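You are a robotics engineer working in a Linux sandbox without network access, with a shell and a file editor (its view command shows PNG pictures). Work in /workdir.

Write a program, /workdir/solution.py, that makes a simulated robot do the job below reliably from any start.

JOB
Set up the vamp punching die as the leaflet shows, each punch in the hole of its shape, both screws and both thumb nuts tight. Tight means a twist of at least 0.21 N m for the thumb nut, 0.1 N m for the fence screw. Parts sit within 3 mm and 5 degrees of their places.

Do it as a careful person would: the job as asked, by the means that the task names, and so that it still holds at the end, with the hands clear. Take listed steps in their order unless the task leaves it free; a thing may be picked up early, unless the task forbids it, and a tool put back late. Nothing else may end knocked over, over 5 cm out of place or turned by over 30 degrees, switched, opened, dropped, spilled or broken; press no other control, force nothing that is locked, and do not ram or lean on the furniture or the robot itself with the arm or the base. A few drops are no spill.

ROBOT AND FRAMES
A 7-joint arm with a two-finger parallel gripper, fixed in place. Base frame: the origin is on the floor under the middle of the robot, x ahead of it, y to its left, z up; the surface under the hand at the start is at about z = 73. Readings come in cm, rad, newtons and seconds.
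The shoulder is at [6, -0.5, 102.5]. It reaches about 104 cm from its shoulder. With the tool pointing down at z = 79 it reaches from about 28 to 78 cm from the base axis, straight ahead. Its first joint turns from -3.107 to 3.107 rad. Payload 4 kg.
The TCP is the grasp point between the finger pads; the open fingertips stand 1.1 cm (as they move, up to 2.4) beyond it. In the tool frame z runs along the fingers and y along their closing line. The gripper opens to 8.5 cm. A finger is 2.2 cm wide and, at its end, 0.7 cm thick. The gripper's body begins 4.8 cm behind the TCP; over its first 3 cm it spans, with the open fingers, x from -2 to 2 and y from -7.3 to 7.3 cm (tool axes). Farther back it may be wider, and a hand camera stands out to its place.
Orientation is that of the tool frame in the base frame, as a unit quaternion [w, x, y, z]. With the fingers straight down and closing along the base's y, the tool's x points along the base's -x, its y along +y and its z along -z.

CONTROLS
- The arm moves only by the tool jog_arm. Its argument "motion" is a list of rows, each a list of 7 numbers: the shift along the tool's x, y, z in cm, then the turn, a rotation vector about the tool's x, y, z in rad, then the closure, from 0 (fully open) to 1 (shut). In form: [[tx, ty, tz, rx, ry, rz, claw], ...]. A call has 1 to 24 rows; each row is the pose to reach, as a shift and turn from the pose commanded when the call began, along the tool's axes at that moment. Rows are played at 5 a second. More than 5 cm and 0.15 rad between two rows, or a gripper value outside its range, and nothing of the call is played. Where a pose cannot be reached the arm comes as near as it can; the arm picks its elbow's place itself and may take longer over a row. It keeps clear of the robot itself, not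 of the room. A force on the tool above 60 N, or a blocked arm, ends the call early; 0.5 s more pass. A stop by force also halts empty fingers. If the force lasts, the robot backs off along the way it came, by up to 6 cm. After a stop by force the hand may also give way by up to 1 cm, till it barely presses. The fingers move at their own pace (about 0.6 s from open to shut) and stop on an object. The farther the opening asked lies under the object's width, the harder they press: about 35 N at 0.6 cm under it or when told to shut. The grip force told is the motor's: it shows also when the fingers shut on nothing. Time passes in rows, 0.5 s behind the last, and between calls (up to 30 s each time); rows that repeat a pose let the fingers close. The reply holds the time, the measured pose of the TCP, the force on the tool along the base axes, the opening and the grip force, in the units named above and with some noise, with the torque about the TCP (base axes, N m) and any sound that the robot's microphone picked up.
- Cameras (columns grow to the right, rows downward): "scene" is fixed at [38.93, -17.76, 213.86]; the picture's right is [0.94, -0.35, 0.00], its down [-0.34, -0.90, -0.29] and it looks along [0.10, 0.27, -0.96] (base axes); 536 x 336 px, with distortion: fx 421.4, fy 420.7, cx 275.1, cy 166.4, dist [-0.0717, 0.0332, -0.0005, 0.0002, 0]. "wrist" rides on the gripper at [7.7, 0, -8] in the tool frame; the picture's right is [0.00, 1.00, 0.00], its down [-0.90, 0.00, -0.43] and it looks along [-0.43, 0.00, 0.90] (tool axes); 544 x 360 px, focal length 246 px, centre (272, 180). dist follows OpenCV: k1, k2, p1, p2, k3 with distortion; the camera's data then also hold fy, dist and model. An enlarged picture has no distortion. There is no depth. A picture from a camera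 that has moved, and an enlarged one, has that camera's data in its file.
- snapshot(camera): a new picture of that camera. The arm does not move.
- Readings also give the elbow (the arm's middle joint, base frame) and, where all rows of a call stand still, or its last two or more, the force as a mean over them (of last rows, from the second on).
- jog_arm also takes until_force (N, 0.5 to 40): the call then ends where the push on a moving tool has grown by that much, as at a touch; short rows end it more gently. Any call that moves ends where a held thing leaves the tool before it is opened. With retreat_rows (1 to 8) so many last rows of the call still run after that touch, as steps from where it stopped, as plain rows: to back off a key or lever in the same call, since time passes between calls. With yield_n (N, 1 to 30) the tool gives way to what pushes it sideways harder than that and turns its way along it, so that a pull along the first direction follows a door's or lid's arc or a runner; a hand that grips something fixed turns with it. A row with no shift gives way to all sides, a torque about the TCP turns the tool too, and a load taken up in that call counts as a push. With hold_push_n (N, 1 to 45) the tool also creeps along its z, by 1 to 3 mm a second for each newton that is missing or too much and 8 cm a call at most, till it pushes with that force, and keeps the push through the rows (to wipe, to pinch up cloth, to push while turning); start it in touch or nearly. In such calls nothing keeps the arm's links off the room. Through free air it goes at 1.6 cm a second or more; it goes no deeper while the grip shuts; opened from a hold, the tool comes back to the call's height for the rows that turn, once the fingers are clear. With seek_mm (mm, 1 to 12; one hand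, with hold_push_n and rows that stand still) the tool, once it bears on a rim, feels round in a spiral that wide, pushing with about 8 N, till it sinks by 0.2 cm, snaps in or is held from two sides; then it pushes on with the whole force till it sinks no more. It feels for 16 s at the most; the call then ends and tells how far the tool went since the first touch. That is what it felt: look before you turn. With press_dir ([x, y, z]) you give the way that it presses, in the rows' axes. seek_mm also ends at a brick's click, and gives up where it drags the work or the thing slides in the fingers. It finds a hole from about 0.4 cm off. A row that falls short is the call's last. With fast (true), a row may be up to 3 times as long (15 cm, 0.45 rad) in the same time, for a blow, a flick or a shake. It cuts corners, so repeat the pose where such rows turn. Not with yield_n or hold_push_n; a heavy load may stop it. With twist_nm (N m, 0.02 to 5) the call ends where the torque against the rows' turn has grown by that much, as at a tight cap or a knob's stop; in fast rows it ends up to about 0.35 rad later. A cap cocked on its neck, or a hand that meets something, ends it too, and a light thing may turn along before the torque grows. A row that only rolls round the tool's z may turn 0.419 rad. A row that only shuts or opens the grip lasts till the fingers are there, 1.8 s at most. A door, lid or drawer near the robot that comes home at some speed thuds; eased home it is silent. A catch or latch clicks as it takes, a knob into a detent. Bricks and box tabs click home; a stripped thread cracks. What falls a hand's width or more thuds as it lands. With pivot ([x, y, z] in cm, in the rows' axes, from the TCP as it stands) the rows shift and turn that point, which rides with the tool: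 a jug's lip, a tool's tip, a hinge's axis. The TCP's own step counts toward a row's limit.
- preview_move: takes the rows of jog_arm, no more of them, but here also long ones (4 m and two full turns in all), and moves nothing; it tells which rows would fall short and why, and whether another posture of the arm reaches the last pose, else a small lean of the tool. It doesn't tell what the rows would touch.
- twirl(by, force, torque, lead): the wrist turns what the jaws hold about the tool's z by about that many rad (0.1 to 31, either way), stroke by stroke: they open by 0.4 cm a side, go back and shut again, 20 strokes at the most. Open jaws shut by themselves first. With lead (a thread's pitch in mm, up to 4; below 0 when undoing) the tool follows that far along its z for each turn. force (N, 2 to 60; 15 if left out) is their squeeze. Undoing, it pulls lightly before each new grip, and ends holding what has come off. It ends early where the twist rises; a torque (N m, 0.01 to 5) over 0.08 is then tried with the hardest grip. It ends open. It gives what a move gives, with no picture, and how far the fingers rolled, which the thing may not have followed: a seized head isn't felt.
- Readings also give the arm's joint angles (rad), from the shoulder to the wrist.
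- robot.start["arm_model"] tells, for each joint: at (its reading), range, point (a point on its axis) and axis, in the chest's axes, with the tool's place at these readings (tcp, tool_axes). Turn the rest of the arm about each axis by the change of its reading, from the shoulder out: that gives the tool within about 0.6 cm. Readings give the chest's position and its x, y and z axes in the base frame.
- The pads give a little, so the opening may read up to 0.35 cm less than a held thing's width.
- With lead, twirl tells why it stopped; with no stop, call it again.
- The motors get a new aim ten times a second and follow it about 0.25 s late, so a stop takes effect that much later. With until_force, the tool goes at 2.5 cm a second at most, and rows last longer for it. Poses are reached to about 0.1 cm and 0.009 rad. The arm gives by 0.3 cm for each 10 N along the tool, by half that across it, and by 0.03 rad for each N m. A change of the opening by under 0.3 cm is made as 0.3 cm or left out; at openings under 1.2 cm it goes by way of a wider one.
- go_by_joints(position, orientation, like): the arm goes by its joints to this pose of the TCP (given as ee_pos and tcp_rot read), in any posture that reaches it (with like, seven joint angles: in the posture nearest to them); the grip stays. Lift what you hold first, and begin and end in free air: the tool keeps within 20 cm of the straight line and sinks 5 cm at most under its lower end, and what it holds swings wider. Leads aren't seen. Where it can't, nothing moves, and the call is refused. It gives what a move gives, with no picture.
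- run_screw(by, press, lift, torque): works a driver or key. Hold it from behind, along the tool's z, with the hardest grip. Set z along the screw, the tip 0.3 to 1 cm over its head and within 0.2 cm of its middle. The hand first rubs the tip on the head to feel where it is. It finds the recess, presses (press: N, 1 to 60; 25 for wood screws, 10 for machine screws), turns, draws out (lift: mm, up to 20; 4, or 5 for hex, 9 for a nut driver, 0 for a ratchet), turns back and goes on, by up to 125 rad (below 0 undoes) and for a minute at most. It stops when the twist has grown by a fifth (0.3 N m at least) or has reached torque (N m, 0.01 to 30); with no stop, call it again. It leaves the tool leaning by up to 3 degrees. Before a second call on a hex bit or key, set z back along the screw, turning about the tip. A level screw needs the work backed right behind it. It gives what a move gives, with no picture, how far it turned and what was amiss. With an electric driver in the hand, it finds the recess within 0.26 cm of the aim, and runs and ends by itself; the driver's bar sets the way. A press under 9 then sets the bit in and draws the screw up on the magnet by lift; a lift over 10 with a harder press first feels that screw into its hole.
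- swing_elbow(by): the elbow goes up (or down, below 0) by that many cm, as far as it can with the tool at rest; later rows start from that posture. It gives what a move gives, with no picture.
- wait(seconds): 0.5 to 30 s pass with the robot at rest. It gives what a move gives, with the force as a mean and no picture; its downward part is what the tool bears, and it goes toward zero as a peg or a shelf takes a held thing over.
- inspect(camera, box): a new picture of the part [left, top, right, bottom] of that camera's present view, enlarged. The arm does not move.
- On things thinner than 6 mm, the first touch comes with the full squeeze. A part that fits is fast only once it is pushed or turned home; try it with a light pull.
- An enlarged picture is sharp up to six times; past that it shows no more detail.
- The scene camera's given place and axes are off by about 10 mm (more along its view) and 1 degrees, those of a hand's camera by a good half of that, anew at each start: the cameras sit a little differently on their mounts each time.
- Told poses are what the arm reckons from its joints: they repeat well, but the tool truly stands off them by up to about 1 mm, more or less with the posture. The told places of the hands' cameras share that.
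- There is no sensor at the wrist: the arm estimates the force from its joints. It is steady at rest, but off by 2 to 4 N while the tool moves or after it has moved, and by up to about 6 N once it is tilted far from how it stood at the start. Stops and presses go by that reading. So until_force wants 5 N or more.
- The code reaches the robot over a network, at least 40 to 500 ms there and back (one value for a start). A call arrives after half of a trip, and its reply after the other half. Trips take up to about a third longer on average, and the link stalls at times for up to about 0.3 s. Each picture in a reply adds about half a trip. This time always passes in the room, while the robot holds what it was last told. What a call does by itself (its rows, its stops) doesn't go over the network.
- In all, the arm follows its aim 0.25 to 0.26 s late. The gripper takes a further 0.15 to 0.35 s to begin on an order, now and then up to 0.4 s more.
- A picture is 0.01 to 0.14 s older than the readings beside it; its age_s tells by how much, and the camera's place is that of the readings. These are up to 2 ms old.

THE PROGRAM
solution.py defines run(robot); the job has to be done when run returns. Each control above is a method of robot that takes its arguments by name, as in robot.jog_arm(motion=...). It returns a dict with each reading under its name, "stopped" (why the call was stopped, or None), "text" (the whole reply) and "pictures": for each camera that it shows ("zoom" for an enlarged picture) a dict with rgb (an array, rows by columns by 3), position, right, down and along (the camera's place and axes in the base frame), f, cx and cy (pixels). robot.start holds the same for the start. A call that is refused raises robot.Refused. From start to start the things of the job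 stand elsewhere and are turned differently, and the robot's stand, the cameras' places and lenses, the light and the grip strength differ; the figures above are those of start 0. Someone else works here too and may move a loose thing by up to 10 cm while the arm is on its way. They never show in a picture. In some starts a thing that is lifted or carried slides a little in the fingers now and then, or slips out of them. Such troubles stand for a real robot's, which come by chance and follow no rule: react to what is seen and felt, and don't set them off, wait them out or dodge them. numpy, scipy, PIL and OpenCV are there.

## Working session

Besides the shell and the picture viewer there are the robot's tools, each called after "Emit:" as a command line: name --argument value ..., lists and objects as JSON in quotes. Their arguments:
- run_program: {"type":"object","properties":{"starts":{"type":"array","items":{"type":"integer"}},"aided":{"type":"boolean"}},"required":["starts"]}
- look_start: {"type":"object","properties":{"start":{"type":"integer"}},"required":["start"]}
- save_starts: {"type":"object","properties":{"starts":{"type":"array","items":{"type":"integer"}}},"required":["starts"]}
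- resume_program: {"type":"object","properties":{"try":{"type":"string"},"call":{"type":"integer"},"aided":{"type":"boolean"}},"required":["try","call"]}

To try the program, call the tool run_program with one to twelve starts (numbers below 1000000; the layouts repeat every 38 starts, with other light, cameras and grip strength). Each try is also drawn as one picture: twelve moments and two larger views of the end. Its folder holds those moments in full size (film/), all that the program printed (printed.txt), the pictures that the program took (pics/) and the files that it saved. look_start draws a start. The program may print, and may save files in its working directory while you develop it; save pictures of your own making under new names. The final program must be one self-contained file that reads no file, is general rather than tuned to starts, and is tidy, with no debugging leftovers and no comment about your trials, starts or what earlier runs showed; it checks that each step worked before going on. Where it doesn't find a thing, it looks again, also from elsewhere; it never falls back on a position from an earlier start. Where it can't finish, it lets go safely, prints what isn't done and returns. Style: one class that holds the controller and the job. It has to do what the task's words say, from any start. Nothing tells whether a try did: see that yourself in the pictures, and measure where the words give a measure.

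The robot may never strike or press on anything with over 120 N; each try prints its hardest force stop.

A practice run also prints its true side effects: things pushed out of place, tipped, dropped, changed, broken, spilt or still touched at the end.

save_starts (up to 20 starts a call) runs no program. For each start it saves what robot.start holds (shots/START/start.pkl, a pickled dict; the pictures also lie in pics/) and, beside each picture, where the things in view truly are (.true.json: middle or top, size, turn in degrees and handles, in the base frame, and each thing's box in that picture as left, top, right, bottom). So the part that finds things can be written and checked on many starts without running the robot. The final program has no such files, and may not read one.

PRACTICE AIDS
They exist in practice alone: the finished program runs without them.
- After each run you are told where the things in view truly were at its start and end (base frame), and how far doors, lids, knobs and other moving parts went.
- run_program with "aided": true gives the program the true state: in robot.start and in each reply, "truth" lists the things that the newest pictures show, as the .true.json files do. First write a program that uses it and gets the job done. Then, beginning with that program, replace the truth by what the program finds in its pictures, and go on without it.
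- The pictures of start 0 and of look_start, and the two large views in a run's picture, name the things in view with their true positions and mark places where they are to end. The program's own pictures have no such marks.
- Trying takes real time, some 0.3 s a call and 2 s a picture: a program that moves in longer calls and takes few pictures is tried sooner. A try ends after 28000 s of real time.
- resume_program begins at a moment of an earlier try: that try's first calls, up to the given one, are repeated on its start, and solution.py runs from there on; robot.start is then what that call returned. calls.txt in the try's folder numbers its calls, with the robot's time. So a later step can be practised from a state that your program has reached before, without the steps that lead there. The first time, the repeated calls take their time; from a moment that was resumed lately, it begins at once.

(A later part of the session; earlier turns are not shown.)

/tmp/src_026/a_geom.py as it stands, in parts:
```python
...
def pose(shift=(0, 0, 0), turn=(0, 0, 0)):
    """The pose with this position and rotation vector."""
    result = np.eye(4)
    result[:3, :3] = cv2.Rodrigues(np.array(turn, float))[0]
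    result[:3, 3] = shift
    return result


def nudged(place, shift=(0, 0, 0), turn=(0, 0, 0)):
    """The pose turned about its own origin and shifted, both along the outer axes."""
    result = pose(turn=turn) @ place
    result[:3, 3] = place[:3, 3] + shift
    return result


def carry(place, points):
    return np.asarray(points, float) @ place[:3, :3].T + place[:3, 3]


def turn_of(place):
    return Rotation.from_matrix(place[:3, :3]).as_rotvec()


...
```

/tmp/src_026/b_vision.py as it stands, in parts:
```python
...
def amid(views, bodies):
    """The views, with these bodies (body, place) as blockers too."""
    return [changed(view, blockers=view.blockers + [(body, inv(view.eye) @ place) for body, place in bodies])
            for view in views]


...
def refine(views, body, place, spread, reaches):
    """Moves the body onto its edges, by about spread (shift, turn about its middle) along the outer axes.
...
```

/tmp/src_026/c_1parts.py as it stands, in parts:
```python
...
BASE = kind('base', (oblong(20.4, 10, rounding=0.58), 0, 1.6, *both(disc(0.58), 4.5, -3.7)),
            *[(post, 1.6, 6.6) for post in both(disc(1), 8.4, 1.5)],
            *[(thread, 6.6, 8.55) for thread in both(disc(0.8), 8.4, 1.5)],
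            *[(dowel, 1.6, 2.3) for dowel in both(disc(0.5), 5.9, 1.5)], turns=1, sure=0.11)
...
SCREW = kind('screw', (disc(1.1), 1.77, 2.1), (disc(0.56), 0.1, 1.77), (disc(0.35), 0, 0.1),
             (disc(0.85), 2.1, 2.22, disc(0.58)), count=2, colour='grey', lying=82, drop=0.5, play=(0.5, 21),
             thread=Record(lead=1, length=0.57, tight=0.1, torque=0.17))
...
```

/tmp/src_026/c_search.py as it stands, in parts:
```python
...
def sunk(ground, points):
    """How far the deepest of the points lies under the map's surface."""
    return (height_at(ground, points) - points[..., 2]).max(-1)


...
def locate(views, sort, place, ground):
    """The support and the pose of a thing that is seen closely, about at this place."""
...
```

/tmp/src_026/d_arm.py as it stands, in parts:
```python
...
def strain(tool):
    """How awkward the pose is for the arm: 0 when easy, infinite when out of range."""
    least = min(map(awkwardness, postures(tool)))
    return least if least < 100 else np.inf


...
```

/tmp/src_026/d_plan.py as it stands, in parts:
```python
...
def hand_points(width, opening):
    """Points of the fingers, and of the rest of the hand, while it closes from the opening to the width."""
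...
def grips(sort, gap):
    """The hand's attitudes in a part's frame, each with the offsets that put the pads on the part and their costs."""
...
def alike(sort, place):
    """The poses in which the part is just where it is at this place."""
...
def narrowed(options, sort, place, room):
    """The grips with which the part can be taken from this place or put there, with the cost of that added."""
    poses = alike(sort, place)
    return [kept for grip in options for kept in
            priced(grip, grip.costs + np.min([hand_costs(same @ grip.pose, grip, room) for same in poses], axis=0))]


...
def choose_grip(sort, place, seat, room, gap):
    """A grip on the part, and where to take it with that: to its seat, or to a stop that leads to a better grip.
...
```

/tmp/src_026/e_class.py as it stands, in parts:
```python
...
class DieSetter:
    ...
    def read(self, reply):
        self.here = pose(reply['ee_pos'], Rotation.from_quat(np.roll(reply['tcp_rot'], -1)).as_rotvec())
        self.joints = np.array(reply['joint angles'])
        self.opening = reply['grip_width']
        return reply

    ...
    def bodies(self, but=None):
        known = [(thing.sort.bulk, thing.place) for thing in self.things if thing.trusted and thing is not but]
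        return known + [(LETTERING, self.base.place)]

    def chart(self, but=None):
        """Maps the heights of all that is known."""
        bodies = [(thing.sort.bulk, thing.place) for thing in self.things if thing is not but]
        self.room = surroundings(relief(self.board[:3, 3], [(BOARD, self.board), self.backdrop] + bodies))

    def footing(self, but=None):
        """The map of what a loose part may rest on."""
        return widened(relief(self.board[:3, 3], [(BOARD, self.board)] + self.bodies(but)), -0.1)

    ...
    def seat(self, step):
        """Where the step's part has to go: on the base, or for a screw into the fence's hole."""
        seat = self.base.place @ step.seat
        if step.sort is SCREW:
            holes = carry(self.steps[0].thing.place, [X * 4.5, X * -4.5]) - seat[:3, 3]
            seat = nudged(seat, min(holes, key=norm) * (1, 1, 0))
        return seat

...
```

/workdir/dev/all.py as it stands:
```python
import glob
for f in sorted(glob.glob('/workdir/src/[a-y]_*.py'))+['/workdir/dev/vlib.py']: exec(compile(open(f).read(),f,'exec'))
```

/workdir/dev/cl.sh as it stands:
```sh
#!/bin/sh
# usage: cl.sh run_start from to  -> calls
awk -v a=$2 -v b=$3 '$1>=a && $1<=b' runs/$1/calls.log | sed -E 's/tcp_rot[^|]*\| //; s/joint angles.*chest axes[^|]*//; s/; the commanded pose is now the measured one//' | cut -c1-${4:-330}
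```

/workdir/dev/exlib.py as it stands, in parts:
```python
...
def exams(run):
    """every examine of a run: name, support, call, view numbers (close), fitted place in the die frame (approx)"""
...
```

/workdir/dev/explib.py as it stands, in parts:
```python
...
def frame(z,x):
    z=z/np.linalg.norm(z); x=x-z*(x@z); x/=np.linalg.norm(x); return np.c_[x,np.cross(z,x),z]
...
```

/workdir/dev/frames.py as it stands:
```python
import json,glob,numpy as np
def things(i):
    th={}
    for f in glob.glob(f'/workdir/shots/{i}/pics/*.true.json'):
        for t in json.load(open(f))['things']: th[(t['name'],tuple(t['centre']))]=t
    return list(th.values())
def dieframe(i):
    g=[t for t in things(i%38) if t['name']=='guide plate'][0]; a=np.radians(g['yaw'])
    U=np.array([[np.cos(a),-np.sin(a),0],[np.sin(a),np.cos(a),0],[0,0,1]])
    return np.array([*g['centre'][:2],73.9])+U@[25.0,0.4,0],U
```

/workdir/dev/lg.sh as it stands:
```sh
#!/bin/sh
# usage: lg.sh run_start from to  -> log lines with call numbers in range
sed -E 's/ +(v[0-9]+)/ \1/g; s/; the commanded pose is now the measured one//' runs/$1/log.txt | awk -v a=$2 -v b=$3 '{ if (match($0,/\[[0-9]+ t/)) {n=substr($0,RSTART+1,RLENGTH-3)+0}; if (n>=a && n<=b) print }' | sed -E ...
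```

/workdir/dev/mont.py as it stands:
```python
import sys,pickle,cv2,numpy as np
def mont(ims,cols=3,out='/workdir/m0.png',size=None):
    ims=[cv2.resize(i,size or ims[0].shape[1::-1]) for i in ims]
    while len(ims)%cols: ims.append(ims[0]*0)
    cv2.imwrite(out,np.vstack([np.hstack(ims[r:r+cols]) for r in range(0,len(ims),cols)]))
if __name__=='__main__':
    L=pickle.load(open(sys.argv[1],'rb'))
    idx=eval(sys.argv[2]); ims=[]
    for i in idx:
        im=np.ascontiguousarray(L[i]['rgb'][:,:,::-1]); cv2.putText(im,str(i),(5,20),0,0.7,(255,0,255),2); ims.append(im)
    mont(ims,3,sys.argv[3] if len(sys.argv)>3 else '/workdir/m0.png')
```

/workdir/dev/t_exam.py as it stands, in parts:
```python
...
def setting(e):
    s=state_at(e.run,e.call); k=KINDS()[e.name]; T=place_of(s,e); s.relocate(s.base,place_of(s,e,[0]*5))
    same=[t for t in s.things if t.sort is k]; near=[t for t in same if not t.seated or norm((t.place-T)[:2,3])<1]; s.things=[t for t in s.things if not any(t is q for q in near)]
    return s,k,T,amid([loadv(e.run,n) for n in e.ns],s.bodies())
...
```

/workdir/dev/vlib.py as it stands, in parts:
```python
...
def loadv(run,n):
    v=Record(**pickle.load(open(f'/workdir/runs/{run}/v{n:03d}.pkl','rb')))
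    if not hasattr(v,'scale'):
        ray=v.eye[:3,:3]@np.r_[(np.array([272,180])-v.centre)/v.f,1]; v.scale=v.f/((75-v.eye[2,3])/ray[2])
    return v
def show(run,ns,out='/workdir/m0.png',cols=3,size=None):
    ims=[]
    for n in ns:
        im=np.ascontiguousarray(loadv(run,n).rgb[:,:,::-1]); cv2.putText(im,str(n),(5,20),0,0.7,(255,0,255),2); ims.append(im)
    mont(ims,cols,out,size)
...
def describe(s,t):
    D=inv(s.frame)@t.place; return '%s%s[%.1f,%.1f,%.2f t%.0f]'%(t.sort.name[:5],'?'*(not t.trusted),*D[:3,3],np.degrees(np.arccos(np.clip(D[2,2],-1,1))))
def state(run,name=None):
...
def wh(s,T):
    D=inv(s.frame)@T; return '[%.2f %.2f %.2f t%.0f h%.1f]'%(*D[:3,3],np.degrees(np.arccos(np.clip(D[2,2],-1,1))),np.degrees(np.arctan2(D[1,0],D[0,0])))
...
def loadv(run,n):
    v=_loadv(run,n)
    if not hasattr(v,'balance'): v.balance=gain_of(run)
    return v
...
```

```bash
cd /workdir && dev/lg.sh 026_start12 225 400 150 | grep -v "found\|STATE\|last look\| die \|in hand"; dev/cl.sh 026_start12 400 404 300; cat > /tmp/a.py <<'E'
exec(open('/workdir/dev/all.py').read()); exec(open('/workdir/dev/vlib.py').read())
show('026_start12',[165,166,167,168],cols=2)
E
python3 /tmp/a.py
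```

```text
[225 t480] fence 0.7 [0.04 -3.61 1.60 t0 h179.6] True
 v93 v94[229 t485] examine screw 0.44 [15.12 13.73 -0.34 t43 h-168.5] was [15.11 13.71 -0.34 t43 h-168.7]
[229 t485] SETBACK the screw cannot be gripped 
[233 t496] fence 0.69 [0.03 -3.61 1.60 t0 h179.6] True
 v97 v98[237 t501] examine screw 0.41 [15.09 13.75 -0.34 t43 h-168.2] was [15.10 13.73 -0.34 t43 h-168.4]
 v99 v100[241 t510] examine screw 0.46 [15.14 13.79 -0.28 t46 h-168.3] was [15.10 13.73 -0.34 t43 h-168.4]
[241 t510] drag [14.51 14.12 4.23 t168 h75.0] [-0.352 -2.475  0.   ]
 v101 v102[249 t533] examine screw 0.03 [14.78 11.34 -0.25 t47 h-167.8] was [14.78 11.32 -0.28 t46 h-167.7]
[249 t533] SETBACK the screw is not where it was 
[307 t608] fence 0.7 [0.06 -3.60 1.60 t0 h179.5] True
[307 t608] ['screw[29.55 -16.16 0.20 t81 h-35.1]', 'screw[15.44 13.45 0.26 t82 h-175.5]']
 v131 v132[311 t643] examine screw 0.61 [15.39 13.46 0.31 t81 h-178.1] was [15.44 13.45 0.26 t82 h-175.5]
[311 t643] drag [14.30 13.75 3.80 t168 h75.0] [ 0.002 -2.121  0.   ]
 v133 v134[319 t663] examine screw 0.02 [15.39 11.33 0.25 t80 h-177.8] was [15.39 11.33 0.26 t81 h-178.2]
[319 t663] SETBACK the screw is not where it was 
[363 t717] fence 0.69 [0.04 -3.60 1.60 t0 h179.5] True
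[363 t717] ['screw[29.47 -16.11 0.48 t87 h-34.4]', 'screw[15.37 12.84 0.20 t82 h168.1]']
 v157 v158[367 t752] examine screw 0.6 [15.31 12.71 0.32 t81 h169.6] was [15.37 12.84 0.20 t82 h168.1]
[367 t752] drag [14.36 13.43 3.79 t168 h75.0] [ 0.001 -1.414  0.   ]
 v159 v160[375 t772] examine screw 0.57 [15.28 12.68 0.24 t81 h167.6] was [15.30 11.29 0.25 t81 h169.7]
[375 t772] drag [14.36 13.41 3.80 t168 h75.0] [ 0.001 -1.414  0.   ]
 v161 v162[383 t790] examine screw 0.53 [15.25 12.68 0.28 t81 h166.3] was [15.30 11.26 0.25 t81 h167.8]
[383 t790] drag [14.33 13.43 3.79 t168 h75.0] [ 0.001 -1.414  0.   ]
 v163 v164[391 t809] examine screw 0.57 [15.26 12.58 0.28 t81 h164.9] was [15.26 11.27 0.26 t81 h167.3]
[391 t809] drag [14.34 13.37 3.78 t168 h75.0] [ 0.001 -1.414  0.   ]
 v165 v166[399 t828] examine screw 0.58 [15.25 12.59 0.28 t81 h166.0] was [15.26 11.17 0.26 t81 h165.0]
[399 t828] drag [14.32 13.37 3.78 t168 h75.0] [ 0.001 -1.414  0.   ]
400 jog_arm 6 {} time_s: 833.6 | ee_pos: [72.37, 38.59, 80.54] | force: [1.2, 0.9, -2.1] | mean force: [1.0, 0.42, -1.96] | moment: [0.03, 0.0, 0.01] | grip_width: 0.0 | finger_force: 30.5 | 
401 jog_arm 11 {'until_force': 5} time_s: 836.6 | ee_pos: [72.42, 38.56, 77.24] | force: [1.8, -0.1, 1.6] | mean force: [1.83, -0.04, 1.53] | moment: [0.03, 0.26, 0.2] | grip_width: 0.0 | finger_force: 30.7 | 
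402 jog_arm 9 {'hold_push_n': 8, 'press_dir': [-0.20791110866450913, 0.0004920087338525591, 0.9781476007338057]} time_s: 839.0 | ee_pos: [71.71, 37.86, 77.02] | force: [4.2, 2.7, 5.4] | moment: [0.32, 0.21, 0.16] | grip_width: 0.0 | finger_force: 30.1 | 
403 jog_arm 5 {} time_s: 840.5 | ee_pos: [71.47, 37.53, 78.8] | force: [0.6, -0.9, -1.4] | mean force: [0.58, -1.07, -1.55] | moment: [0.11, -0.07, 0.05] | grip_width: 0.0 | finger_force: 30.4 | 
404 jog_arm 6 {} time_s: 842.4 | ee_pos: [68.11, 31.0, 83.27] | force: [2.7, 1.4, -0.1] | mean force: [2.6, 1.08, 0.02] | moment: [-0.23, 0.36, 0.31] | grip_width: 0.0 | finger_force: 30.0 | 
```

View /workdir/m0.png

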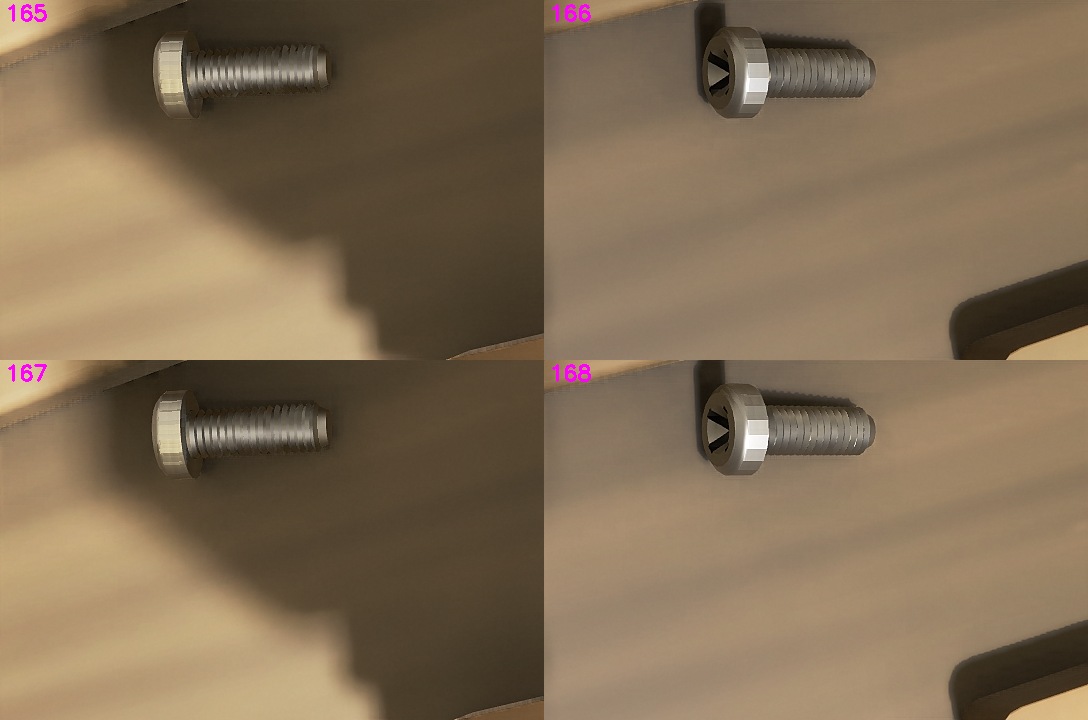

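```bash
cd /workdir && export OPENBLAS_NUM_THREADS=1 && cat src/d_arm.py | sed -n 1,111p && cat dev/t_exam.py dev/t_bias.py dev/exlib.py dev/sub.py
```

```text
# ---------------------------------------------------------------- the arm and its hand

SHOULDER, UPPER_ARM, FOREARM, WRIST_TO_TCP = np.array([6, 0, 102.5]), 42.08, 31.44, 30.95
FULL_OPENING = 8.5
PAD_FRAME = np.eye(4)[:, [2, 0, 1, 3]]


def hand(yaw, pitch=0):
    """The hand pointing down with its camera toward yaw, then pitched toward the camera's side."""
    return pose(turn=Z * (yaw + np.pi)) @ pose(turn=Y * (np.pi + pitch))


def tool_at(joints):
    """The tool's pose for joint angles that keep the elbow in the arm's upright plane."""
    q1, q2, _, q4, q5, q6, q7 = joints
    return (pose(SHOULDER, Z * q1) @ pose(turn=Y * q2) @ pose(Z * UPPER_ARM, Y * q4) @ pose(Z * FOREARM, -Z * q5)
            @ pose(turn=Y * q6) @ pose(Z * WRIST_TO_TCP, Z * (np.pi - q7)))


def postures(tool):
    """The inverses of tool_at, with the wrist bent either way; beyond the arm's reach, the stretched arm's."""
    x, y, z = tool[:3, 3] - WRIST_TO_TCP * tool[:3, 2] - SHOULDER
    bend = (x * x + y * y + z * z - UPPER_ARM ** 2 - FOREARM ** 2) / (2 * UPPER_ARM * FOREARM)
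    q1, q4 = np.arctan2(y, x), np.arccos(min(0.98, max(-0.8, bend)))
    q2 = np.arctan2(np.hypot(x, y), z) - np.arctan2(FOREARM * np.sin(q4), UPPER_ARM + FOREARM * np.cos(q4))
    wrist = (pose(turn=Z * q1) @ pose(turn=Y * (q2 + q4))).T @ tool
    return [np.array([q1, q2, 0, q4, -np.arctan2(way * wrist[1, 2], way * wrist[0, 2]), way * np.arccos(min(1, wrist[2, 2])),
                      np.arctan2(way * wrist[2, 1], way * wrist[2, 0])]) for way in (1, -1)]


def awkwardness(joints):
    _, q2, _, q4, q5, q6, q7 = joints
    roll = max(abs(q7), abs(q7 + q5) * (abs(q6) < 0.4))
    spare = np.array([q2 + 0.35, q4 - 0.25, 2.48 - q4, 2.0 - abs(q5), abs(q6) - 0.2, 1.95 - abs(q6), 2.75 - roll])
    return 100 * (spare.min() < 0) + (0.3 - spare).clip(0).sum() + 0.03 * abs(q7) + 0.3 * (q6 < 0)


def joints_for(tool):
    return min(postures(tool), key=awkwardness)


def strain(tool):
    """How awkward the pose is for the arm: 0 when easy, infinite when out of range."""
    least = min(map(awkwardness, postures(tool)))
    return least if least < 100 else np.inf


def raised(tool, rise):
    """The pose that much higher, or as near to that as the arm gets."""
    if rise <= 0:
        return tool
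    joints = joints_for(nudged(tool, Z * rise))
    joints[5] = np.clip(joints[5], -1.97, 1.97)
    return tool_at(joints)


def bearing(point):
    return yaw_of(point - SHOULDER)


def outward(point, turn=0):
    """The level direction away from the robot at this point, turned to the left by so many degrees."""
    return carry(pose(turn=Z * (bearing(point) + deg(turn))), X)


def tip_reach(opening):
    """How far the fingertips stand beyond the TCP."""
    return np.sqrt(5.9 ** 2 - (opening / 2 - 0.49) ** 2) - 3.4


def pads(opening):
    """The two finger pads with their rubber faces, in PAD_FRAME."""
    middle = tip_reach(opening) - 1.875
    rounded, square = oblong(3.75, 2.2, middle, rounding=0.48), oblong(3.75, 2.2, middle)
    outline = np.r_[rounded[:4], square[1:3], rounded[12:]]
    return shape(*[(outline, *sorted(side * (opening / 2 + np.array(layer))))
                   for side in (-1, 1) for layer in ((0, 0.15), (0.15, 0.66))], spacing=0.13)


def fingers(opening):
    """What the hand hides from its own camera, in the tool's frame."""
    tip = tip_reach(opening)
    return shape(*[(finger, tip - 6, tip + 0.03) for finger in
                   (oblong(2.26, 1.5, 0, side * (opening / 2 + 0.72)) for side in (-1, 1))],
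                 *[(oblong(3, 5, 0, side * (opening / 2 + 2.8)), -9, tip - 3.3) for side in (-1, 1)], spacing=9)


def between(start, end, share):
    return nudged(start, share * (end[:3, 3] - start[:3, 3]), share * turn_of(end @ inv(start)))


def line(start, end, step):
    """Poses along the straight way, at most step apart."""
    count = int(max(norm(end[:3, 3] - start[:3, 3]) / step, norm(turn_of(end @ inv(start))) / 0.13)) + 1
    return [between(start, end, (i + 1) / count) for i in range(count)]


def swing(start, end, joints, step):
    """Poses along the way on which all joints turn evenly, from about the given angles on."""
    first = joints + min((wrap(posture - joints) for posture in postures(start)), key=norm)
    last = joints_for(end)
    count = 4
    while True:
        poses = [tool_at(first + (last - first) * i / count) for i in range(count + 1)]
        longest = max(max(norm(b[:3, 3] - a[:3, 3]) / step, norm(turn_of(b @ inv(a))) / 0.14)
                      for a, b in zip(poses, poses[1:]))
        if longest <= 1:
            return line(start, poses[1], step + 0.1) + poses[2:-1] + line(poses[-2], end, step + 0.1)
        count = int(count * longest) + 1
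exec(open('/workdir/dev/exlib.py').read())
from collections import defaultdict
def state_at(run,call):
    L=[(int(c),n) for n,c in re.findall(r'STATE (\S+) call (\d+)',open(f'/workdir/runs/{run}/log.txt').read()) if int(c)<call]; return state(run,L[-1][1])
def setting(e):
    s=state_at(e.run,e.call); k=KINDS()[e.name]; T=place_of(s,e); s.relocate(s.base,place_of(s,e,[0]*5))
    same=[t for t in s.things if t.sort is k]; near=[t for t in same if not t.seated or norm((t.place-T)[:2,3])<1]; s.things=[t for t in s.things if not any(t is q for q in near)]
    return s,k,T,amid([loadv(e.run,n) for n in e.ns],s.bodies())
if __name__=='__main__':
  for run in sys.argv[1:]:
    R=defaultdict(list); odd=[]
    for e in exams(run)[:90]:
        if not KINDS()[e.name].colour: continue
        s,k,T,W=setting(e); sup,P_=locate(W,k,T,s.footing()); d=norm((P_-T)[:3,3])
        if e.support>0.405 or sup>0.38: R[e.name].append((sup,e.support))
        if (e.support>0.405 or sup>0.38) and d>0.2: odd.append('%s@%d %.2f->%.2f %s'%(e.name,e.call,e.support,sup,wh(s,P_))+str(e.at))
    print(run,*['%s %.0f(%.0f)'%(n[:3],*100*np.min(v,0)) for n,v in R.items()],*odd,flush=True)
__name__='x'
exec(open('/workdir/dev/t_exam.py').read())
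for run in sys.argv[1:]:
    B=[];on=[];off=[]
    for e in exams(run)[:70]:
        k=KINDS()[e.name]
        if e.support<.42 or k.thread or e.at[3]>6: continue
        ondie=abs(e.at[0])<11 and abs(e.at[1])<6
        if not ondie:
            if abs(e.at[2])<.45: off.append(e.at[2])
            continue
        s,k,T,W=setting(e); wide=amid([loadv(run,n-1) for n in e.ns],s.bodies(s.base)+[(k.body,T)])
        sup,P_=refine(wide,BASE.body,s.base.place,(.1,.1,.3,0,0,.01),(.2,.15,.1,.06)); z=[p[2,3] for q,p in LEAFLET_STEPS if q is k][0]
        if abs(e.at[2]-z)<.5: B.append(((P_-s.base.place)[2,3],e.at[2]-z,sup))
    B=np.array(B)
    print(run[4:],'base %.2f+-%.2f  part %.2f+-%.2f  diff %.2f+-%.2f | off die %.2f+-%.2f max %.2f | n %d minsup %.2f'%(B[:,0].mean(),B[:,0].std(),B[:,1].mean(),B[:,1].std(),(B[:,1]-B[:,0]).mean(),(B[:,1]-B[:,0]).std(),np.mean(off),np.std(off),max(off,key=abs),len(B),B[:,2].min()),flush=True)
exec(open('/workdir/dev/all.py').read())
import re
def exams(run):
    """every examine of a run: name, support, call, view numbers (close), fitted place in the die frame (approx)"""
    out=[]; pend=[]; txt=open(f'/workdir/runs/{run}/log.txt').read(); last=None; board=None
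    for line in txt.split('\n'):
        ns=[int(n) for n in re.findall(r' v(\d+)',line.split('[')[0])]
        if ns: pend=ns
        m=re.search(r'\] die \S+ \[(\S+) (\S+) (\S+) t\d+ h(\S+)\]',line)
        if m: board=[float(x) for x in m.groups()]
        m=re.search(r'\[(\d+) t.*\] examine (.*?) (\S+) \[(\S+) (\S+) (\S+) t(\d+) h(\S+)\] was \[(\S+) (\S+) (\S+) t(\d+) h(\S+)\]',line)
        if m:
            out.append(Record(run=run,call=int(m[1]),name=m[2],support=float(m[3]),at=[float(x) for x in m.groups()[3:8]],was=[float(x) for x in m.groups()[8:]],ns=pend[-4:][1::2] if len(pend)==4 else pend[-2:],die=board or [0,0,0,0]))
    return out
def place_of(s,e,at=None):
    x,y,z,t,h=at or e.at; base=s.board@pose(e.die[:3],Z*deg(e.die[3]))
    return base@pose((x,y,z),Z*deg(h+180*(t>90)))@pose(turn=Y*deg(t))
def terms(V,k,T):
    f,(sup,cnt)=align([(v,k.body,lambda f,b=inv(v.eye): b@T) for v in V],[1e-4],())
    return sup@cnt/max(cnt.sum()+10,.25*len(k.body.points)),standing_out(V,k.body,T) if k.colour else 0
def sub(path,a,b,n=1):
    s=open(path).read(); assert s.count(a)>=1,(path,a); open(path,'w').write(s.replace(a,b) if n==0 else s.replace(a,b,n))
def block(path,start,end,new):
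    s=open(path).read(); a=s.index(start); b=s.index(end,a+1) if end else len(s); open(path,'w').write(s[:a]+new+s[b:])
G,V,P,S,A,D,C=('/workdir/src/%s.py'%n for n in 'a_geom b_vision c_1parts c_search d_arm d_plan e_class'.split())
```

```bash
cd /workdir && export OPENBLAS_NUM_THREADS=1 && cat > /tmp/a.py <<'E'
exec(open('/workdir/dev/all.py').read()); exec(open('/workdir/dev/vlib.py').read())
s=state('026_start12','s4')
t=[t for t in s.things if t.sort is SCREW and (inv(s.frame)@t.place)[1,3]>10][0]
V=[loadv('026_start12',n) for n in (165,166)]
s.chart(); sup,T=locate(amid(V,s.bodies(t)),SCREW,t.place,s.footing(t)); print(sup,wh(s,T),carry(inv(s.frame)@T,SCREW.spot))
s.chart(but=t)
for gap in (0.35,0.17):
    opts=grips(SCREW,gap); print(gap,len(opts),sorted({round(o.width,2) for o in opts}))
    p=narrowed(opts,SCREW,T,s.room); print(' picks',len(p),[(round(g.width,2),round(g.costs.min(),2)) for g in p])
    for dv in (0.1,0.2,0.3,0.5,0.7,1):
        T2=nudged(T,-s.frame[:3,1]*dv); p=narrowed(opts,SCREW,T2,s.room); print('  dv',dv,len(p),sorted({round(g.width,2) for g in p}))
    print(choose_grip(SCREW,T,s.frame@s.steps[1].seat@pose(Z*.5),s.room,gap)[0] is not None)
E
python3 /tmp/a.py
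```

```text
0.592267743406733 [15.25 12.60 0.28 t80 h167.6] [14.179 12.833  0.463]
0.35 135 [np.float64(0.56), np.float64(1.1), np.float64(2.22)]
 picks 0 []
  dv 0.1 0 []
  dv 0.2 0 []
  dv 0.3 0 []
  dv 0.5 0 []
  dv 0.7 0 []
  dv 1 0 []
False
0.17 135 [np.float64(0.56), np.float64(1.1), np.float64(2.22)]
 picks 0 []
  dv 0.1 0 []
  dv 0.2 0 []
  dv 0.3 0 []
  dv 0.5 0 []
  dv 0.7 0 []
  dv 1 0 []
False
```

```bash
cd /workdir && export OPENBLAS_NUM_THREADS=1 && cat >> /tmp/a.py <<'E'
print([describe(s,t) for t in s.things], wh(s,s.backdrop[1]))
for g in [o for o in grips(SCREW,0.17) if o.width>2]:
    for same in alike(SCREW,T):
        tool=same@g.pose
        tilt=np.degrees(np.arccos(-tool[2,2])); roll=abs(tool[2,1])
        if tilt<25 and roll<0.06:
            f,r=hand_points(g.width,g.opening); sh=(g.offsets@tool[:3,:3].T)[:,None]
            a=sunk(s.room.tight,carry(tool,f)+sh); b=sunk(s.room.wide,carry(tool,r)+sh); i=a.argmin()
            print(round(tilt),round(roll,2),strain(tool),strain(nudged(tool,Z*7)),a[i].round(2),b[i].round(2),g.offsets[i],len(a))
E
python3 /tmp/a.py | tail -n +20
```

```text
['base[-0.0,-0.0,0.00 t0]', 'fence[0.0,-3.6,1.60 t0]', 'guide[-25.1,-0.5,0.01 t0]', 'rack[25.0,4.5,0.04 t0]', 'strik[-25.1,-9.5,0.02 t0]', 'pad[-22.0,8.5,0.07 t0]', 'screw[-0.0,-17.0,-0.11 t0]', 'screw[-24.7,-17.8,-0.35 t0]', 'sprin[10.3,-12.3,2.42 t180]', 'sprin[-9.8,-11.1,0.05 t0]', 'large[22.6,-7.5,0.04 t0]', 'slot [36.0,-11.1,0.76 t92]', 'slot [19.1,-9.8,0.60 t90]', 'diamo[27.4,-8.9,0.04 t1]', 'diamo[30.5,-2.8,-0.01 t10]', 'round[19.0,-1.9,0.39 t83]', 'round[24.0,-3.4,0.02 t1]', 'bush[40.1,-0.8,0.04 t0]', 'bush[33.2,10.1,0.95 t89]', 'thumb[14.8,-20.7,1.63 t179]', 'screw[29.5,-16.1,0.48 t87]', 'screw[15.4,12.8,0.20 t82]'] [1.00 21.37 -0.69 t61 h2.9]
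22 0.04 inf inf 0.43 -1.35 [ 0.75  -0.    -0.625] 238
2 0.03 inf inf -0.28 -2.68 [ 0.75  -0.    -0.625] 238
22 0.04 inf inf -0.07 -1.89 [ 0.875 -0.    -0.5  ] 238
15 0.04 inf inf 0.33 -1.64 [ 0.75 -0.   -0.5 ] 225
8 0.03 inf inf -0.13 -2.37 [ 0.875 -0.    -0.5  ] 225
8 0.04 inf inf 0.09 -1.99 [ 0.75 -0.   -0.5 ] 225
15 0.03 inf inf -0.11 -2.16 [ 0.875 -0.    -0.5  ] 225
2 0.04 inf inf -0.13 -2.3 [ 0.875 -0.    -0.5  ] 225
23 0.03 inf inf 0.03 -1.81 [ 0.875 -0.    -0.375] 225
8 0.04 inf inf -0.11 -2.35 [ 0.875 -0.    -0.5  ] 225
15 0.04 inf inf 0.07 -2.15 [ 0.875 -0.    -0.5  ] 225
23 0.04 inf inf 0.24 -1.75 [ 0.875 -0.    -0.375] 225
23 0.04 inf inf 0.47 -1.3 [ 0.5 -0.  -0.5] 225
15 0.04 inf inf 0.28 -1.67 [ 0.5 -0.  -0.5] 225
8 0.04 inf inf 0.1 -2.65 [ 0.625 -0.    -0.5  ] 225
23 0.03 inf inf 0.48 -1.32 [ 0.625 -0.    -0.5  ] 225
2 0.04 inf inf -0.13 -2.45 [ 0.625 -0.    -0.5  ] 225
15 0.03 inf inf 0.28 -1.7 [ 0.625 -0.    -0.5  ] 225
8 0.04 inf inf -0.11 -2.32 [ 0.875 -0.    -0.5  ] 225
8 0.03 inf inf 0.08 -2.03 [ 0.75 -0.   -0.5 ] 225
15 0.04 inf inf -0.09 -2.09 [ 0.875 -0.    -0.5  ] 225
```

```bash
cd /workdir && export OPENBLAS_NUM_THREADS=1 && sed -i 's/print(round(tilt).*/print(round(tilt),round(roll,2),tool[:3,3],tool[:3,2],postures(tool)[0],strain(tool),a[i].round(2))/; s/for dv in (0.1,0.2,0.3,0.5,0.7,1)/for dv in ()/; s/tilt<25/10<tilt<18/' /tmp/a.py && python3 /tmp/a.py | tail -n +8
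```

```text
['base[-0.0,-0.0,0.00 t0]', 'fence[0.0,-3.6,1.60 t0]', 'guide[-25.1,-0.5,0.01 t0]', 'rack[25.0,4.5,0.04 t0]', 'strik[-25.1,-9.5,0.02 t0]', 'pad[-22.0,8.5,0.07 t0]', 'screw[-0.0,-17.0,-0.11 t0]', 'screw[-24.7,-17.8,-0.35 t0]', 'sprin[10.3,-12.3,2.42 t180]', 'sprin[-9.8,-11.1,0.05 t0]', 'large[22.6,-7.5,0.04 t0]', 'slot [36.0,-11.1,0.76 t92]', 'slot [19.1,-9.8,0.60 t90]', 'diamo[27.4,-8.9,0.04 t1]', 'diamo[30.5,-2.8,-0.01 t10]', 'round[19.0,-1.9,0.39 t83]', 'round[24.0,-3.4,0.02 t1]', 'bush[40.1,-0.8,0.04 t0]', 'bush[33.2,10.1,0.95 t89]', 'thumb[14.8,-20.7,1.63 t179]', 'screw[29.5,-16.1,0.48 t87]', 'screw[15.4,12.8,0.20 t82]'] [1.00 21.37 -0.69 t61 h2.9]
15 0.04 [71.588 38.004 75.934] [ 0.202  0.157 -0.967] [ 0.509  1.188  0.     0.786 -0.049  0.911 -3.119] inf 0.33
15 0.03 [72.336 38.472 75.932] [-0.233 -0.115 -0.966] [ 0.519  1.446  0.     0.2   -0.016  1.758 -3.092] inf -0.11
15 0.04 [72.363 38.44  75.929] [-0.249 -0.096 -0.964] [ 0.51   1.447  0.     0.2   -0.038  1.762 -3.136] inf 0.07
15 0.04 [71.604 37.958 75.929] [ 0.193  0.184 -0.964] [ 0.496  1.185  0.     0.798 -0.089  0.9   -2.978] inf 0.28
15 0.03 [71.586 37.996 75.932] [ 0.204  0.162 -0.966] [ 0.508  1.185  0.     0.795 -0.054  0.902 -3.059] inf 0.28
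15 0.04 [72.328 38.474 75.934] [-0.228 -0.116 -0.967] [ 0.52   1.446  0.     0.2   -0.013  1.755 -3.039] inf -0.09
```

```bash
cd /workdir && dev/lg.sh 026_start15 0 300 130 | grep -v "found\|STATE\|last look\| die \|in hand" | sed -E 's/^( v[0-9]+| \.\.)+//' | head -60; sed -n '/^def align/,/^def best_pose/p' src/b_vision.py | head -90
```

```text
[17 t30] calib 0.5608535503663434 0.45164063228015366 [ 0.241  0.123 -1.137] [-0.001  0.013 -0.005] [ 50.0
[20 t39] level 73.84173943517337 -0.06135676963167214
[22 t42] leaflet 0.6241552403652078 [-3.69 21.74 -0.61 t61 h-0.6]
[58 t85] ['fence[-0.03 -9.99 0.19 t0 h-0.1]']
[62 t121] examine fence 0.51 [0.09 -9.99 0.30 t1 h-0.0] was [-0.03 -9.99 0.19 t0 h-0.1]
[62 t121] plan fence [1.512] 1.7999999999999998 0.35 seat
[67 t132] gripped -0.03 1.79 1.8 [ 0.033 -0.    -0.036]
[71 t138] put -0.01 [-0.31 -3.70 4.46 t165 h-0.0] [-0.407  0.773  0.288  1.721 -0.531  0.904 -0.56 ]
[79 t147] examine fence 0.59 [-0.08 -3.67 1.80 t2 h-179.4] was [0.00 -3.70 1.60 t0 h180.0]
[79 t147] SEATED fence [-0.08 -3.67 1.60 t0 h-179.4]
[83 t154] examine screw 0.54 [2.00 -13.98 0.43 t80 h107.8] was [1.92 -14.01 0.28 t80 h106.9]
[83 t154] plan screw [1.205] 1.1 0.35 [35.52 -15.95 0.29 t82 h26.2]
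[88 t170] gripped -0.05 1.09 1.1 [-0.046  0.    -0.053]
[93 t181] put -0.06 [36.38 -17.69 2.76 t179 h-63.8] [-0.84   1.07   0.639  1.175 -0.623  1.086 -1.18 ]
[102 t196] examine screw 0.5 [6.46 -16.28 0.37 t80 h-132.7] was [6.43 -16.22 0.33 t84 h-133.4]
[102 t196] plan screw [3.451] 0.56 0.35 [37.85 -7.34 0.29 t82 h6.9]
[107 t213] gripped 0.0 0.44 0.56 [0.014 0.    0.001]
[112 t223] put -0.02 [37.87 -7.51 2.66 t179 h96.9] [-1.073  1.185 -0.218  0.766  0.22   1.211  1.031]
[118 t233] examine screw 0.58 [35.52 -15.88 0.37 t79 h115.9] was [35.52 -15.95 0.29 t82 h116.2]
[118 t233] plan screw [1.408] 1.1 0.35 seat
[124 t247] gripped 0.07 1.04 1.1 [-0.034 -0.     0.07 ]
[130 t263] put 0.62 [-3.47 -2.61 5.59 t158 h45.0] [-0.272  0.887  0.332  1.438 -0.368  1.271 -0.066]
[131 t267] sought [-0.254 -0.01  -0.253]
[139 t277] fence 0.51 [0.01 -3.72 1.60 t0 h-178.7] False
[139 t277] examine screw 0.67 [-4.27 -3.68 1.56 t5 h90.2] was [-4.49 -3.82 1.43 t0 h-134.2]
[139 t277] SEATED screw [-4.41 -3.69 1.55 t0 h90.2]
[145 t283] examine fence 0.6 [-0.02 -3.74 1.78 t2 h-178.8] was [0.01 -3.72 1.60 t0 h-178.7]
[150 t294] gripped 0.05 1.79 1.8 [-0.055  0.     0.046]
[151 t295] slid None [ 0.012 -0.04  -0.131] [ 0.    -0.    -0.019]
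[159 t305] examine fence 0.58 [0.01 -3.63 1.89 t2 h-179.7] was [-0.01 -3.66 1.65 t0 h-179.9]
[164 t315] gripped 0.02 1.79 1.8 [0.008 0.    0.016]
[165 t316] slid None [-0.082 -0.037 -0.276] [ 0.    -0.    -0.002]
[173 t326] examine fence 0.55 [-0.01 -3.60 1.90 t3 h-179.5] was [-0.07 -3.64 1.62 t0 h-179.9]
[178 t336] gripped 0.03 1.79 1.8 [0.046 0.    0.029]
[179 t338] slid None [-0.13  -0.049 -0.271] [ 0.    -0.    -0.006]
[187 t348] examine fence 0.56 [-0.05 -3.59 1.89 t2 h-179.5] was [-0.13 -3.63 1.63 t0 h-179.9]
[192 t358] gripped -0.04 1.79 1.8 [-0.007  0.    -0.039]
[193 t360] slid None [-0.012 -0.079 -0.327] [ 0.    -0.    -0.006]
[201 t370] examine fence 0.52 [-0.07 -3.57 1.93 t2 h-179.6] was [-0.06 -3.66 1.56 t0 h-179.9]
[206 t380] gripped -0.03 1.79 1.8 [ 0.    -0.    -0.029]
[207 t382] slid None [ 0.045 -0.124 -0.356] [ 0.    -0.    -0.003]
[216 t393] examine fence 0.54 [-0.11 -3.59 1.82 t2 h-179.8] was [-0.04 -3.67 1.57 t0 h-179.9]
[221 t403] gripped 0.01 1.79 1.8 [0.016 0.    0.007]
[222 t404] slid None [ 0.042 -0.097 -0.211] [ 0.    -0.    -0.002]
[230 t414] examine fence 0.53 [-0.07 -3.56 1.97 t2 h-179.4] was [-0.07 -3.66 1.61 t0 h-179.9]
[230 t414] plan fence [0.969] 1.7999999999999998 0.35 seat
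[235 t424] gripped -0.01 1.79 1.8 [ 0.029  0.    -0.011]
[240 t433] put 0.34 [0.26 -3.70 4.53 t172 h-0.0] [-0.534  0.719  0.005  1.763 -0.183  0.74  -0.894]
[248 t443] examine fence 0.54 [-0.10 -3.59 1.82 t2 h-179.9] was [0.00 -3.70 1.60 t0 h180.0]
[253 t453] gripped 0.03 1.79 1.8 [-0.04   0.     0.029]
[254 t454] slid None [ 0.063 -0.087 -0.186] [ 0.    -0.     0.001]
[263 t466] examine fence 0.57 [-0.11 -3.59 1.83 t3 h-180.0] was [-0.04 -3.64 1.63 t0 h-179.9]
[263 t466] plan fence [0.969] 1.7999999999999998 0.35 seat
[268 t476] gripped 0.03 1.79 1.8 [ 0.019 -0.     0.035]
[273 t484] put 0.3 [0.35 -3.70 4.41 t169 h-0.0] [-0.585  0.74  -0.024  1.735 -0.204  0.78  -0.853]
[281 t494] examine fence 0.55 [-0.10 -3.64 1.84 t2 h-179.8] was [-0.00 -3.70 1.60 t0 h180.0]
[281 t494] plan fence [0.969] 1.7999999999999998 0.35 seat
[286 t504] gripped 0.02 1.79 1.8 [ 0.021 -0.     0.025]
[291 t512] put 0.25 [0.32 -3.70 4.46 t170 h-0.0] [-0.649  0.745 -0.131  1.735 -0.098  0.763 -0.953]
[300 t524] examine fence 0.55 [-0.10 -3.62 1.85 t2 h179.8] was [0.00 -3.70 1.60 t0 h180.0]
def align(sightings, spread, reaches):
    """Finds the figures that bring bodies onto their edges in pictures.

    A sighting is (view, body, place), where place(figures) is the body's pose in the camera's frame.
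    The figures are expected within spread of zero; reaches are the search ranges (cm) of the rounds.
    Returns the figures and, for each sighting, how well its visible samples lie on edges and their number.
    """
    spread = np.array(spread, float)
    figures = np.zeros(len(spread))
    images = [tones(view) for view, *_ in sightings]
    for reach in (*reaches, 0):
        matches, support = [], []
        for image, (view, body, place) in zip(images, sightings):
            spot = place(figures)
            points, pixels, normals, _ = contour(view, body, spot)
            if len(points) < 4:
                support.append((0, 0))
                continue
            scale = view.f / norm(carry(spot, body.middle))
            span = max(2.0, max(reach, 0.04) * scale)
            offsets, clear = nearest_edges(image, pixels, normals, span)
            support.append(((clear * np.exp(-(offsets / span) ** 2)).mean(), len(points)))
            slopes = [((project(view, carry(place(figures + step), points)) - pixels) * normals).sum(1) / 1e-3
                      for step in np.diag(spread * 1e-3)] if reach else []
            matches.append((np.transpose(slopes), offsets, clear, np.full(len(points), span)))
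        if not reach or not matches:
            break
        slopes, offsets, clear, span = (np.concatenate(column) for column in zip(*matches))
        step = np.zeros(len(spread))
        for _ in range(4):
            weights = clear / span ** 2 / (1 + (3 * (offsets - slopes @ step) / span) ** 2)
            step = np.linalg.solve(slopes.T * weights @ slopes + np.eye(len(spread)),
                                   slopes.T * weights @ offsets - figures / spread)
        figures = figures + step * spread
    return figures, np.reshape(support, (-1, 2)).T


def edge_field(image, blur):
    """Thin edges as their doubled direction times their clearness, spread over blur pixels."""
    gx, gy = (cv2.Sobel(image, cv2.CV_32F, *order, scale=0.25) for order in ((1, 0), (0, 1)))
    cos, sin, power = ((a * b).sum(2) for a, b in ((gx - gy, gx + gy), (2 * gx, gy), (np.hypot(gx, gy),) * 2))
    strength = np.sqrt(power)
    angle = np.arctan2(sin, cos) / 2
    grid = np.dstack(np.meshgrid(*map(np.arange, image.shape[1::-1])))
    step = np.dstack([np.cos(angle), np.sin(angle)])
    ridge = (strength >= sample(strength, grid + step)) & (strength > sample(strength, grid - step))
    field = np.dstack([cos, sin]) * (ridge / (power + 0.15 ** 2))[..., None]
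    return cv2.GaussianBlur(field.astype(np.float32), (0, 0), blur) * blur * 2.5


def doubled(normals):
    return np.c_[normals[:, 0] ** 2 - normals[:, 1] ** 2, 2 * normals[:, 0] * normals[:, 1]]


def grid_of(step, *reaches):
    """Shifts a step apart, up to the given reach along each axis."""
    return np.array(list(product(*[step * np.arange(-round(r / step), round(r / step) + 1) for r in reaches])))


def colour_field(view, colour, blur):
    """Which way this colour fades in the picture, spread over blur pixels; 1 where it ends at once."""
    image = cv2.GaussianBlur(np.float32(tint(view, colour)), (0, 0), blur)
    return np.dstack([cv2.Sobel(image, cv2.CV_32F, *order, scale=-0.31 * blur) for order in ((1, 0), (0, 1))])


def slide(views, body, places, shifts, blur):
    """Rates how well the body lies on edges at each of the places, moved by each of that place's shifts."""
    total, count = np.zeros(np.shape(shifts)[:2]), np.zeros((len(places), 1))
    for view in views:
        back = inv(view.eye)
        width = max(1, blur * view.scale)
        field = edge_field(tones(view), width)
        if body.colour:
            field = np.dstack([field, colour_field(view, body.colour, width)])
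        for i, place in enumerate(places):
            points, _, normals, bounding = contour(view, body, back @ place)
            if len(points):
                pattern = np.c_[doubled(normals), normals * bounding[:, None] / max(bounding.mean(), 0.3)]
                moved = carry(back @ place, points) + (shifts[i] @ back[:3, :3].T)[:, None]
                total[i] += (sample(field, project(view, moved)) * pattern[:, :field.shape[2]]).sum((1, 2))
                count[i] += len(points)
    return total / (count + 10)


def standing_out(views, body, place):
    """How much more of its colour the views show just inside the body's outline than just outside (up to 1)."""
    steps = []
    for view in views:
        _, pixels, normals, bounding = contour(view, body, inv(view.eye) @ place)
        if bounding.any():
```

```bash
cd /workdir && export OPENBLAS_NUM_THREADS=1 && sed -n '/^def refine/,/^def [a-q]/p' src/b_vision.py | head -24; cat > dev/t_cam.py <<'E'
__name__='x'
exec(open('/workdir/dev/t_exam.py').read())
for run in sys.argv[1:]:
    R={-1:[],1:[]}
    for e in [e for e in exams(run) if abs(e.at[0])<11 and abs(e.at[1])<6 and e.support>.42][:6]:
        s,k,T,W=setting(e); wide=amid([loadv(run,n-1) for n in e.ns],s.bodies(s.base)+[(k.body,T)])
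        for v in wide:
            sup,P_=refine([v],BASE.body,s.base.place,(.5,.5,.5,.05,.05,.05),(.2,.15,.1,.06,.06))
            side=int(np.sign(carry(inv(s.base.place),v.eye[:3,3])[0])); B=v.eye[:3,:3].T
            R[side].append(np.r_[B@(carry(P_,Z*1.6)-carry(s.base.place,Z*1.6)),np.degrees(B@turn_of(P_@inv(s.base.place))),sup])
    print(run[4:],s.correction[:3,3].round(2),*[np.median(R[k],0).round(2) for k in R],flush=True)
E
python3 dev/t_cam.py 026_start15 023_start15 023_start14 023_start6 026_start1 026_start20 026_start21 026_start22 026_start23 026_start24 026_start25 026_start26 026_start27 026_start28
```

```text
def refine(views, body, place, spread, reaches):
    """Moves the body onto its edges, by about spread (shift, turn about its middle) along the outer axes.

    Returns how well the views bear it out (its support, 0 to 1) and its place.
    """
    centred = place @ pose(body.middle)

    def moved(figures):
        return nudged(centred, figures[:3], figures[3:]) @ pose(-body.middle)

    sightings = [(view, body, lambda figures, back=inv(view.eye): back @ moved(figures)) for view in views]
    figures, (support, count) = align(sightings, np.maximum(spread, 1e-4), reaches)
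    support = support @ count / max(count.sum() + 10, 0.25 * len(body.points))
    if body.colour:
        support = 0.8 * support + 0.55 * standing_out(views, body, moved(figures))
    return support, moved(figures)


def best_of(fits):
start15 [ 0.24  0.12 -1.14] [ 0.03  0.01  0.05  0.07 -0.15 -0.16  0.43] [-0.06 -0.03 -0.08 -0.09 -0.2  -0.28  0.45]
start15 [ 0.24  0.12 -1.14] [ 0.05 -0.    0.05  0.01 -0.13 -0.15  0.41] [-0.06 -0.03 -0.07 -0.02 -0.15 -0.23  0.45]
start14 [ 0.03  0.09 -0.19] [ 0.1  -0.04  0.08  0.08  0.1   0.03  0.47] [-0.03 -0.03  0.08  0.07  0.01 -0.12  0.39]
start6 [ 0.68 -0.75  0.48] [-0.02 -0.03  0.04  0.28  0.02  0.13  0.45] [ 0.03  0.03 -0.01  0.19 -0.01  0.03  0.39]
start1 [-0.67 -0.23 -0.03] [ 0.04 -0.03  0.03  0.1   0.24  0.11  0.49] [-0.02 -0.    0.03  0.05  0.05  0.03  0.42]
start20 [-0.37  0.35  0.82] [ 0.01 -0.    0.05  0.17  0.21  0.09  0.48] [-0.02 -0.02 -0.01 -0.01  0.07 -0.01  0.4 ]
start21 [-0.23 -0.52 -0.14] [ 0.02 -0.02  0.08  0.08  0.22  0.06  0.49] [-0.02 -0.01 -0.    0.01 -0.06 -0.02  0.46]
start22 [ 0.09  0.75 -0.38] [ 0.01 -0.04  0.08  0.26  0.24  0.13  0.47] [-0.02  0.01  0.04  0.11  0.1   0.01  0.43]
start23 [-0.12  0.48  0.09] [-0.01 -0.01  0.1   0.35  0.1  -0.01  0.48] [-0.02 -0.01 -0.04  0.23 -0.08 -0.11  0.46]
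start24 [ 0.55  0.8  -0.67] [-0.02 -0.02  0.02  0.31  0.08  0.09  0.48] [ 0.02  0.03  0.02  0.26  0.15 -0.02  0.4 ]
start25 [-0.3   0.01 -1.1 ] [0.01 0.   0.02 0.13 0.26 0.16 0.42] [-0.03  0.01 -0.06 -0.08  0.06  0.01  0.39]
start26 [0.76 0.36 0.48] [-0.01 -0.02  0.05  0.31  0.21  0.06  0.48] [-0.01  0.01 -0.02  0.17  0.09  0.09  0.47]
start27 [-0.17  0.5  -0.7 ] [ 0.02 -0.03  0.06 -0.04  0.59  0.19  0.45] [-0.03  0.01  0.   -0.01  0.06  0.06  0.42]
start28 [-0.1  -0.2  -0.78] [ 0.   -0.03  0.08 -0.01  0.47  0.19  0.44] [-0.02  0.    0.05  0.06  0.17 -0.01  0.37]
```

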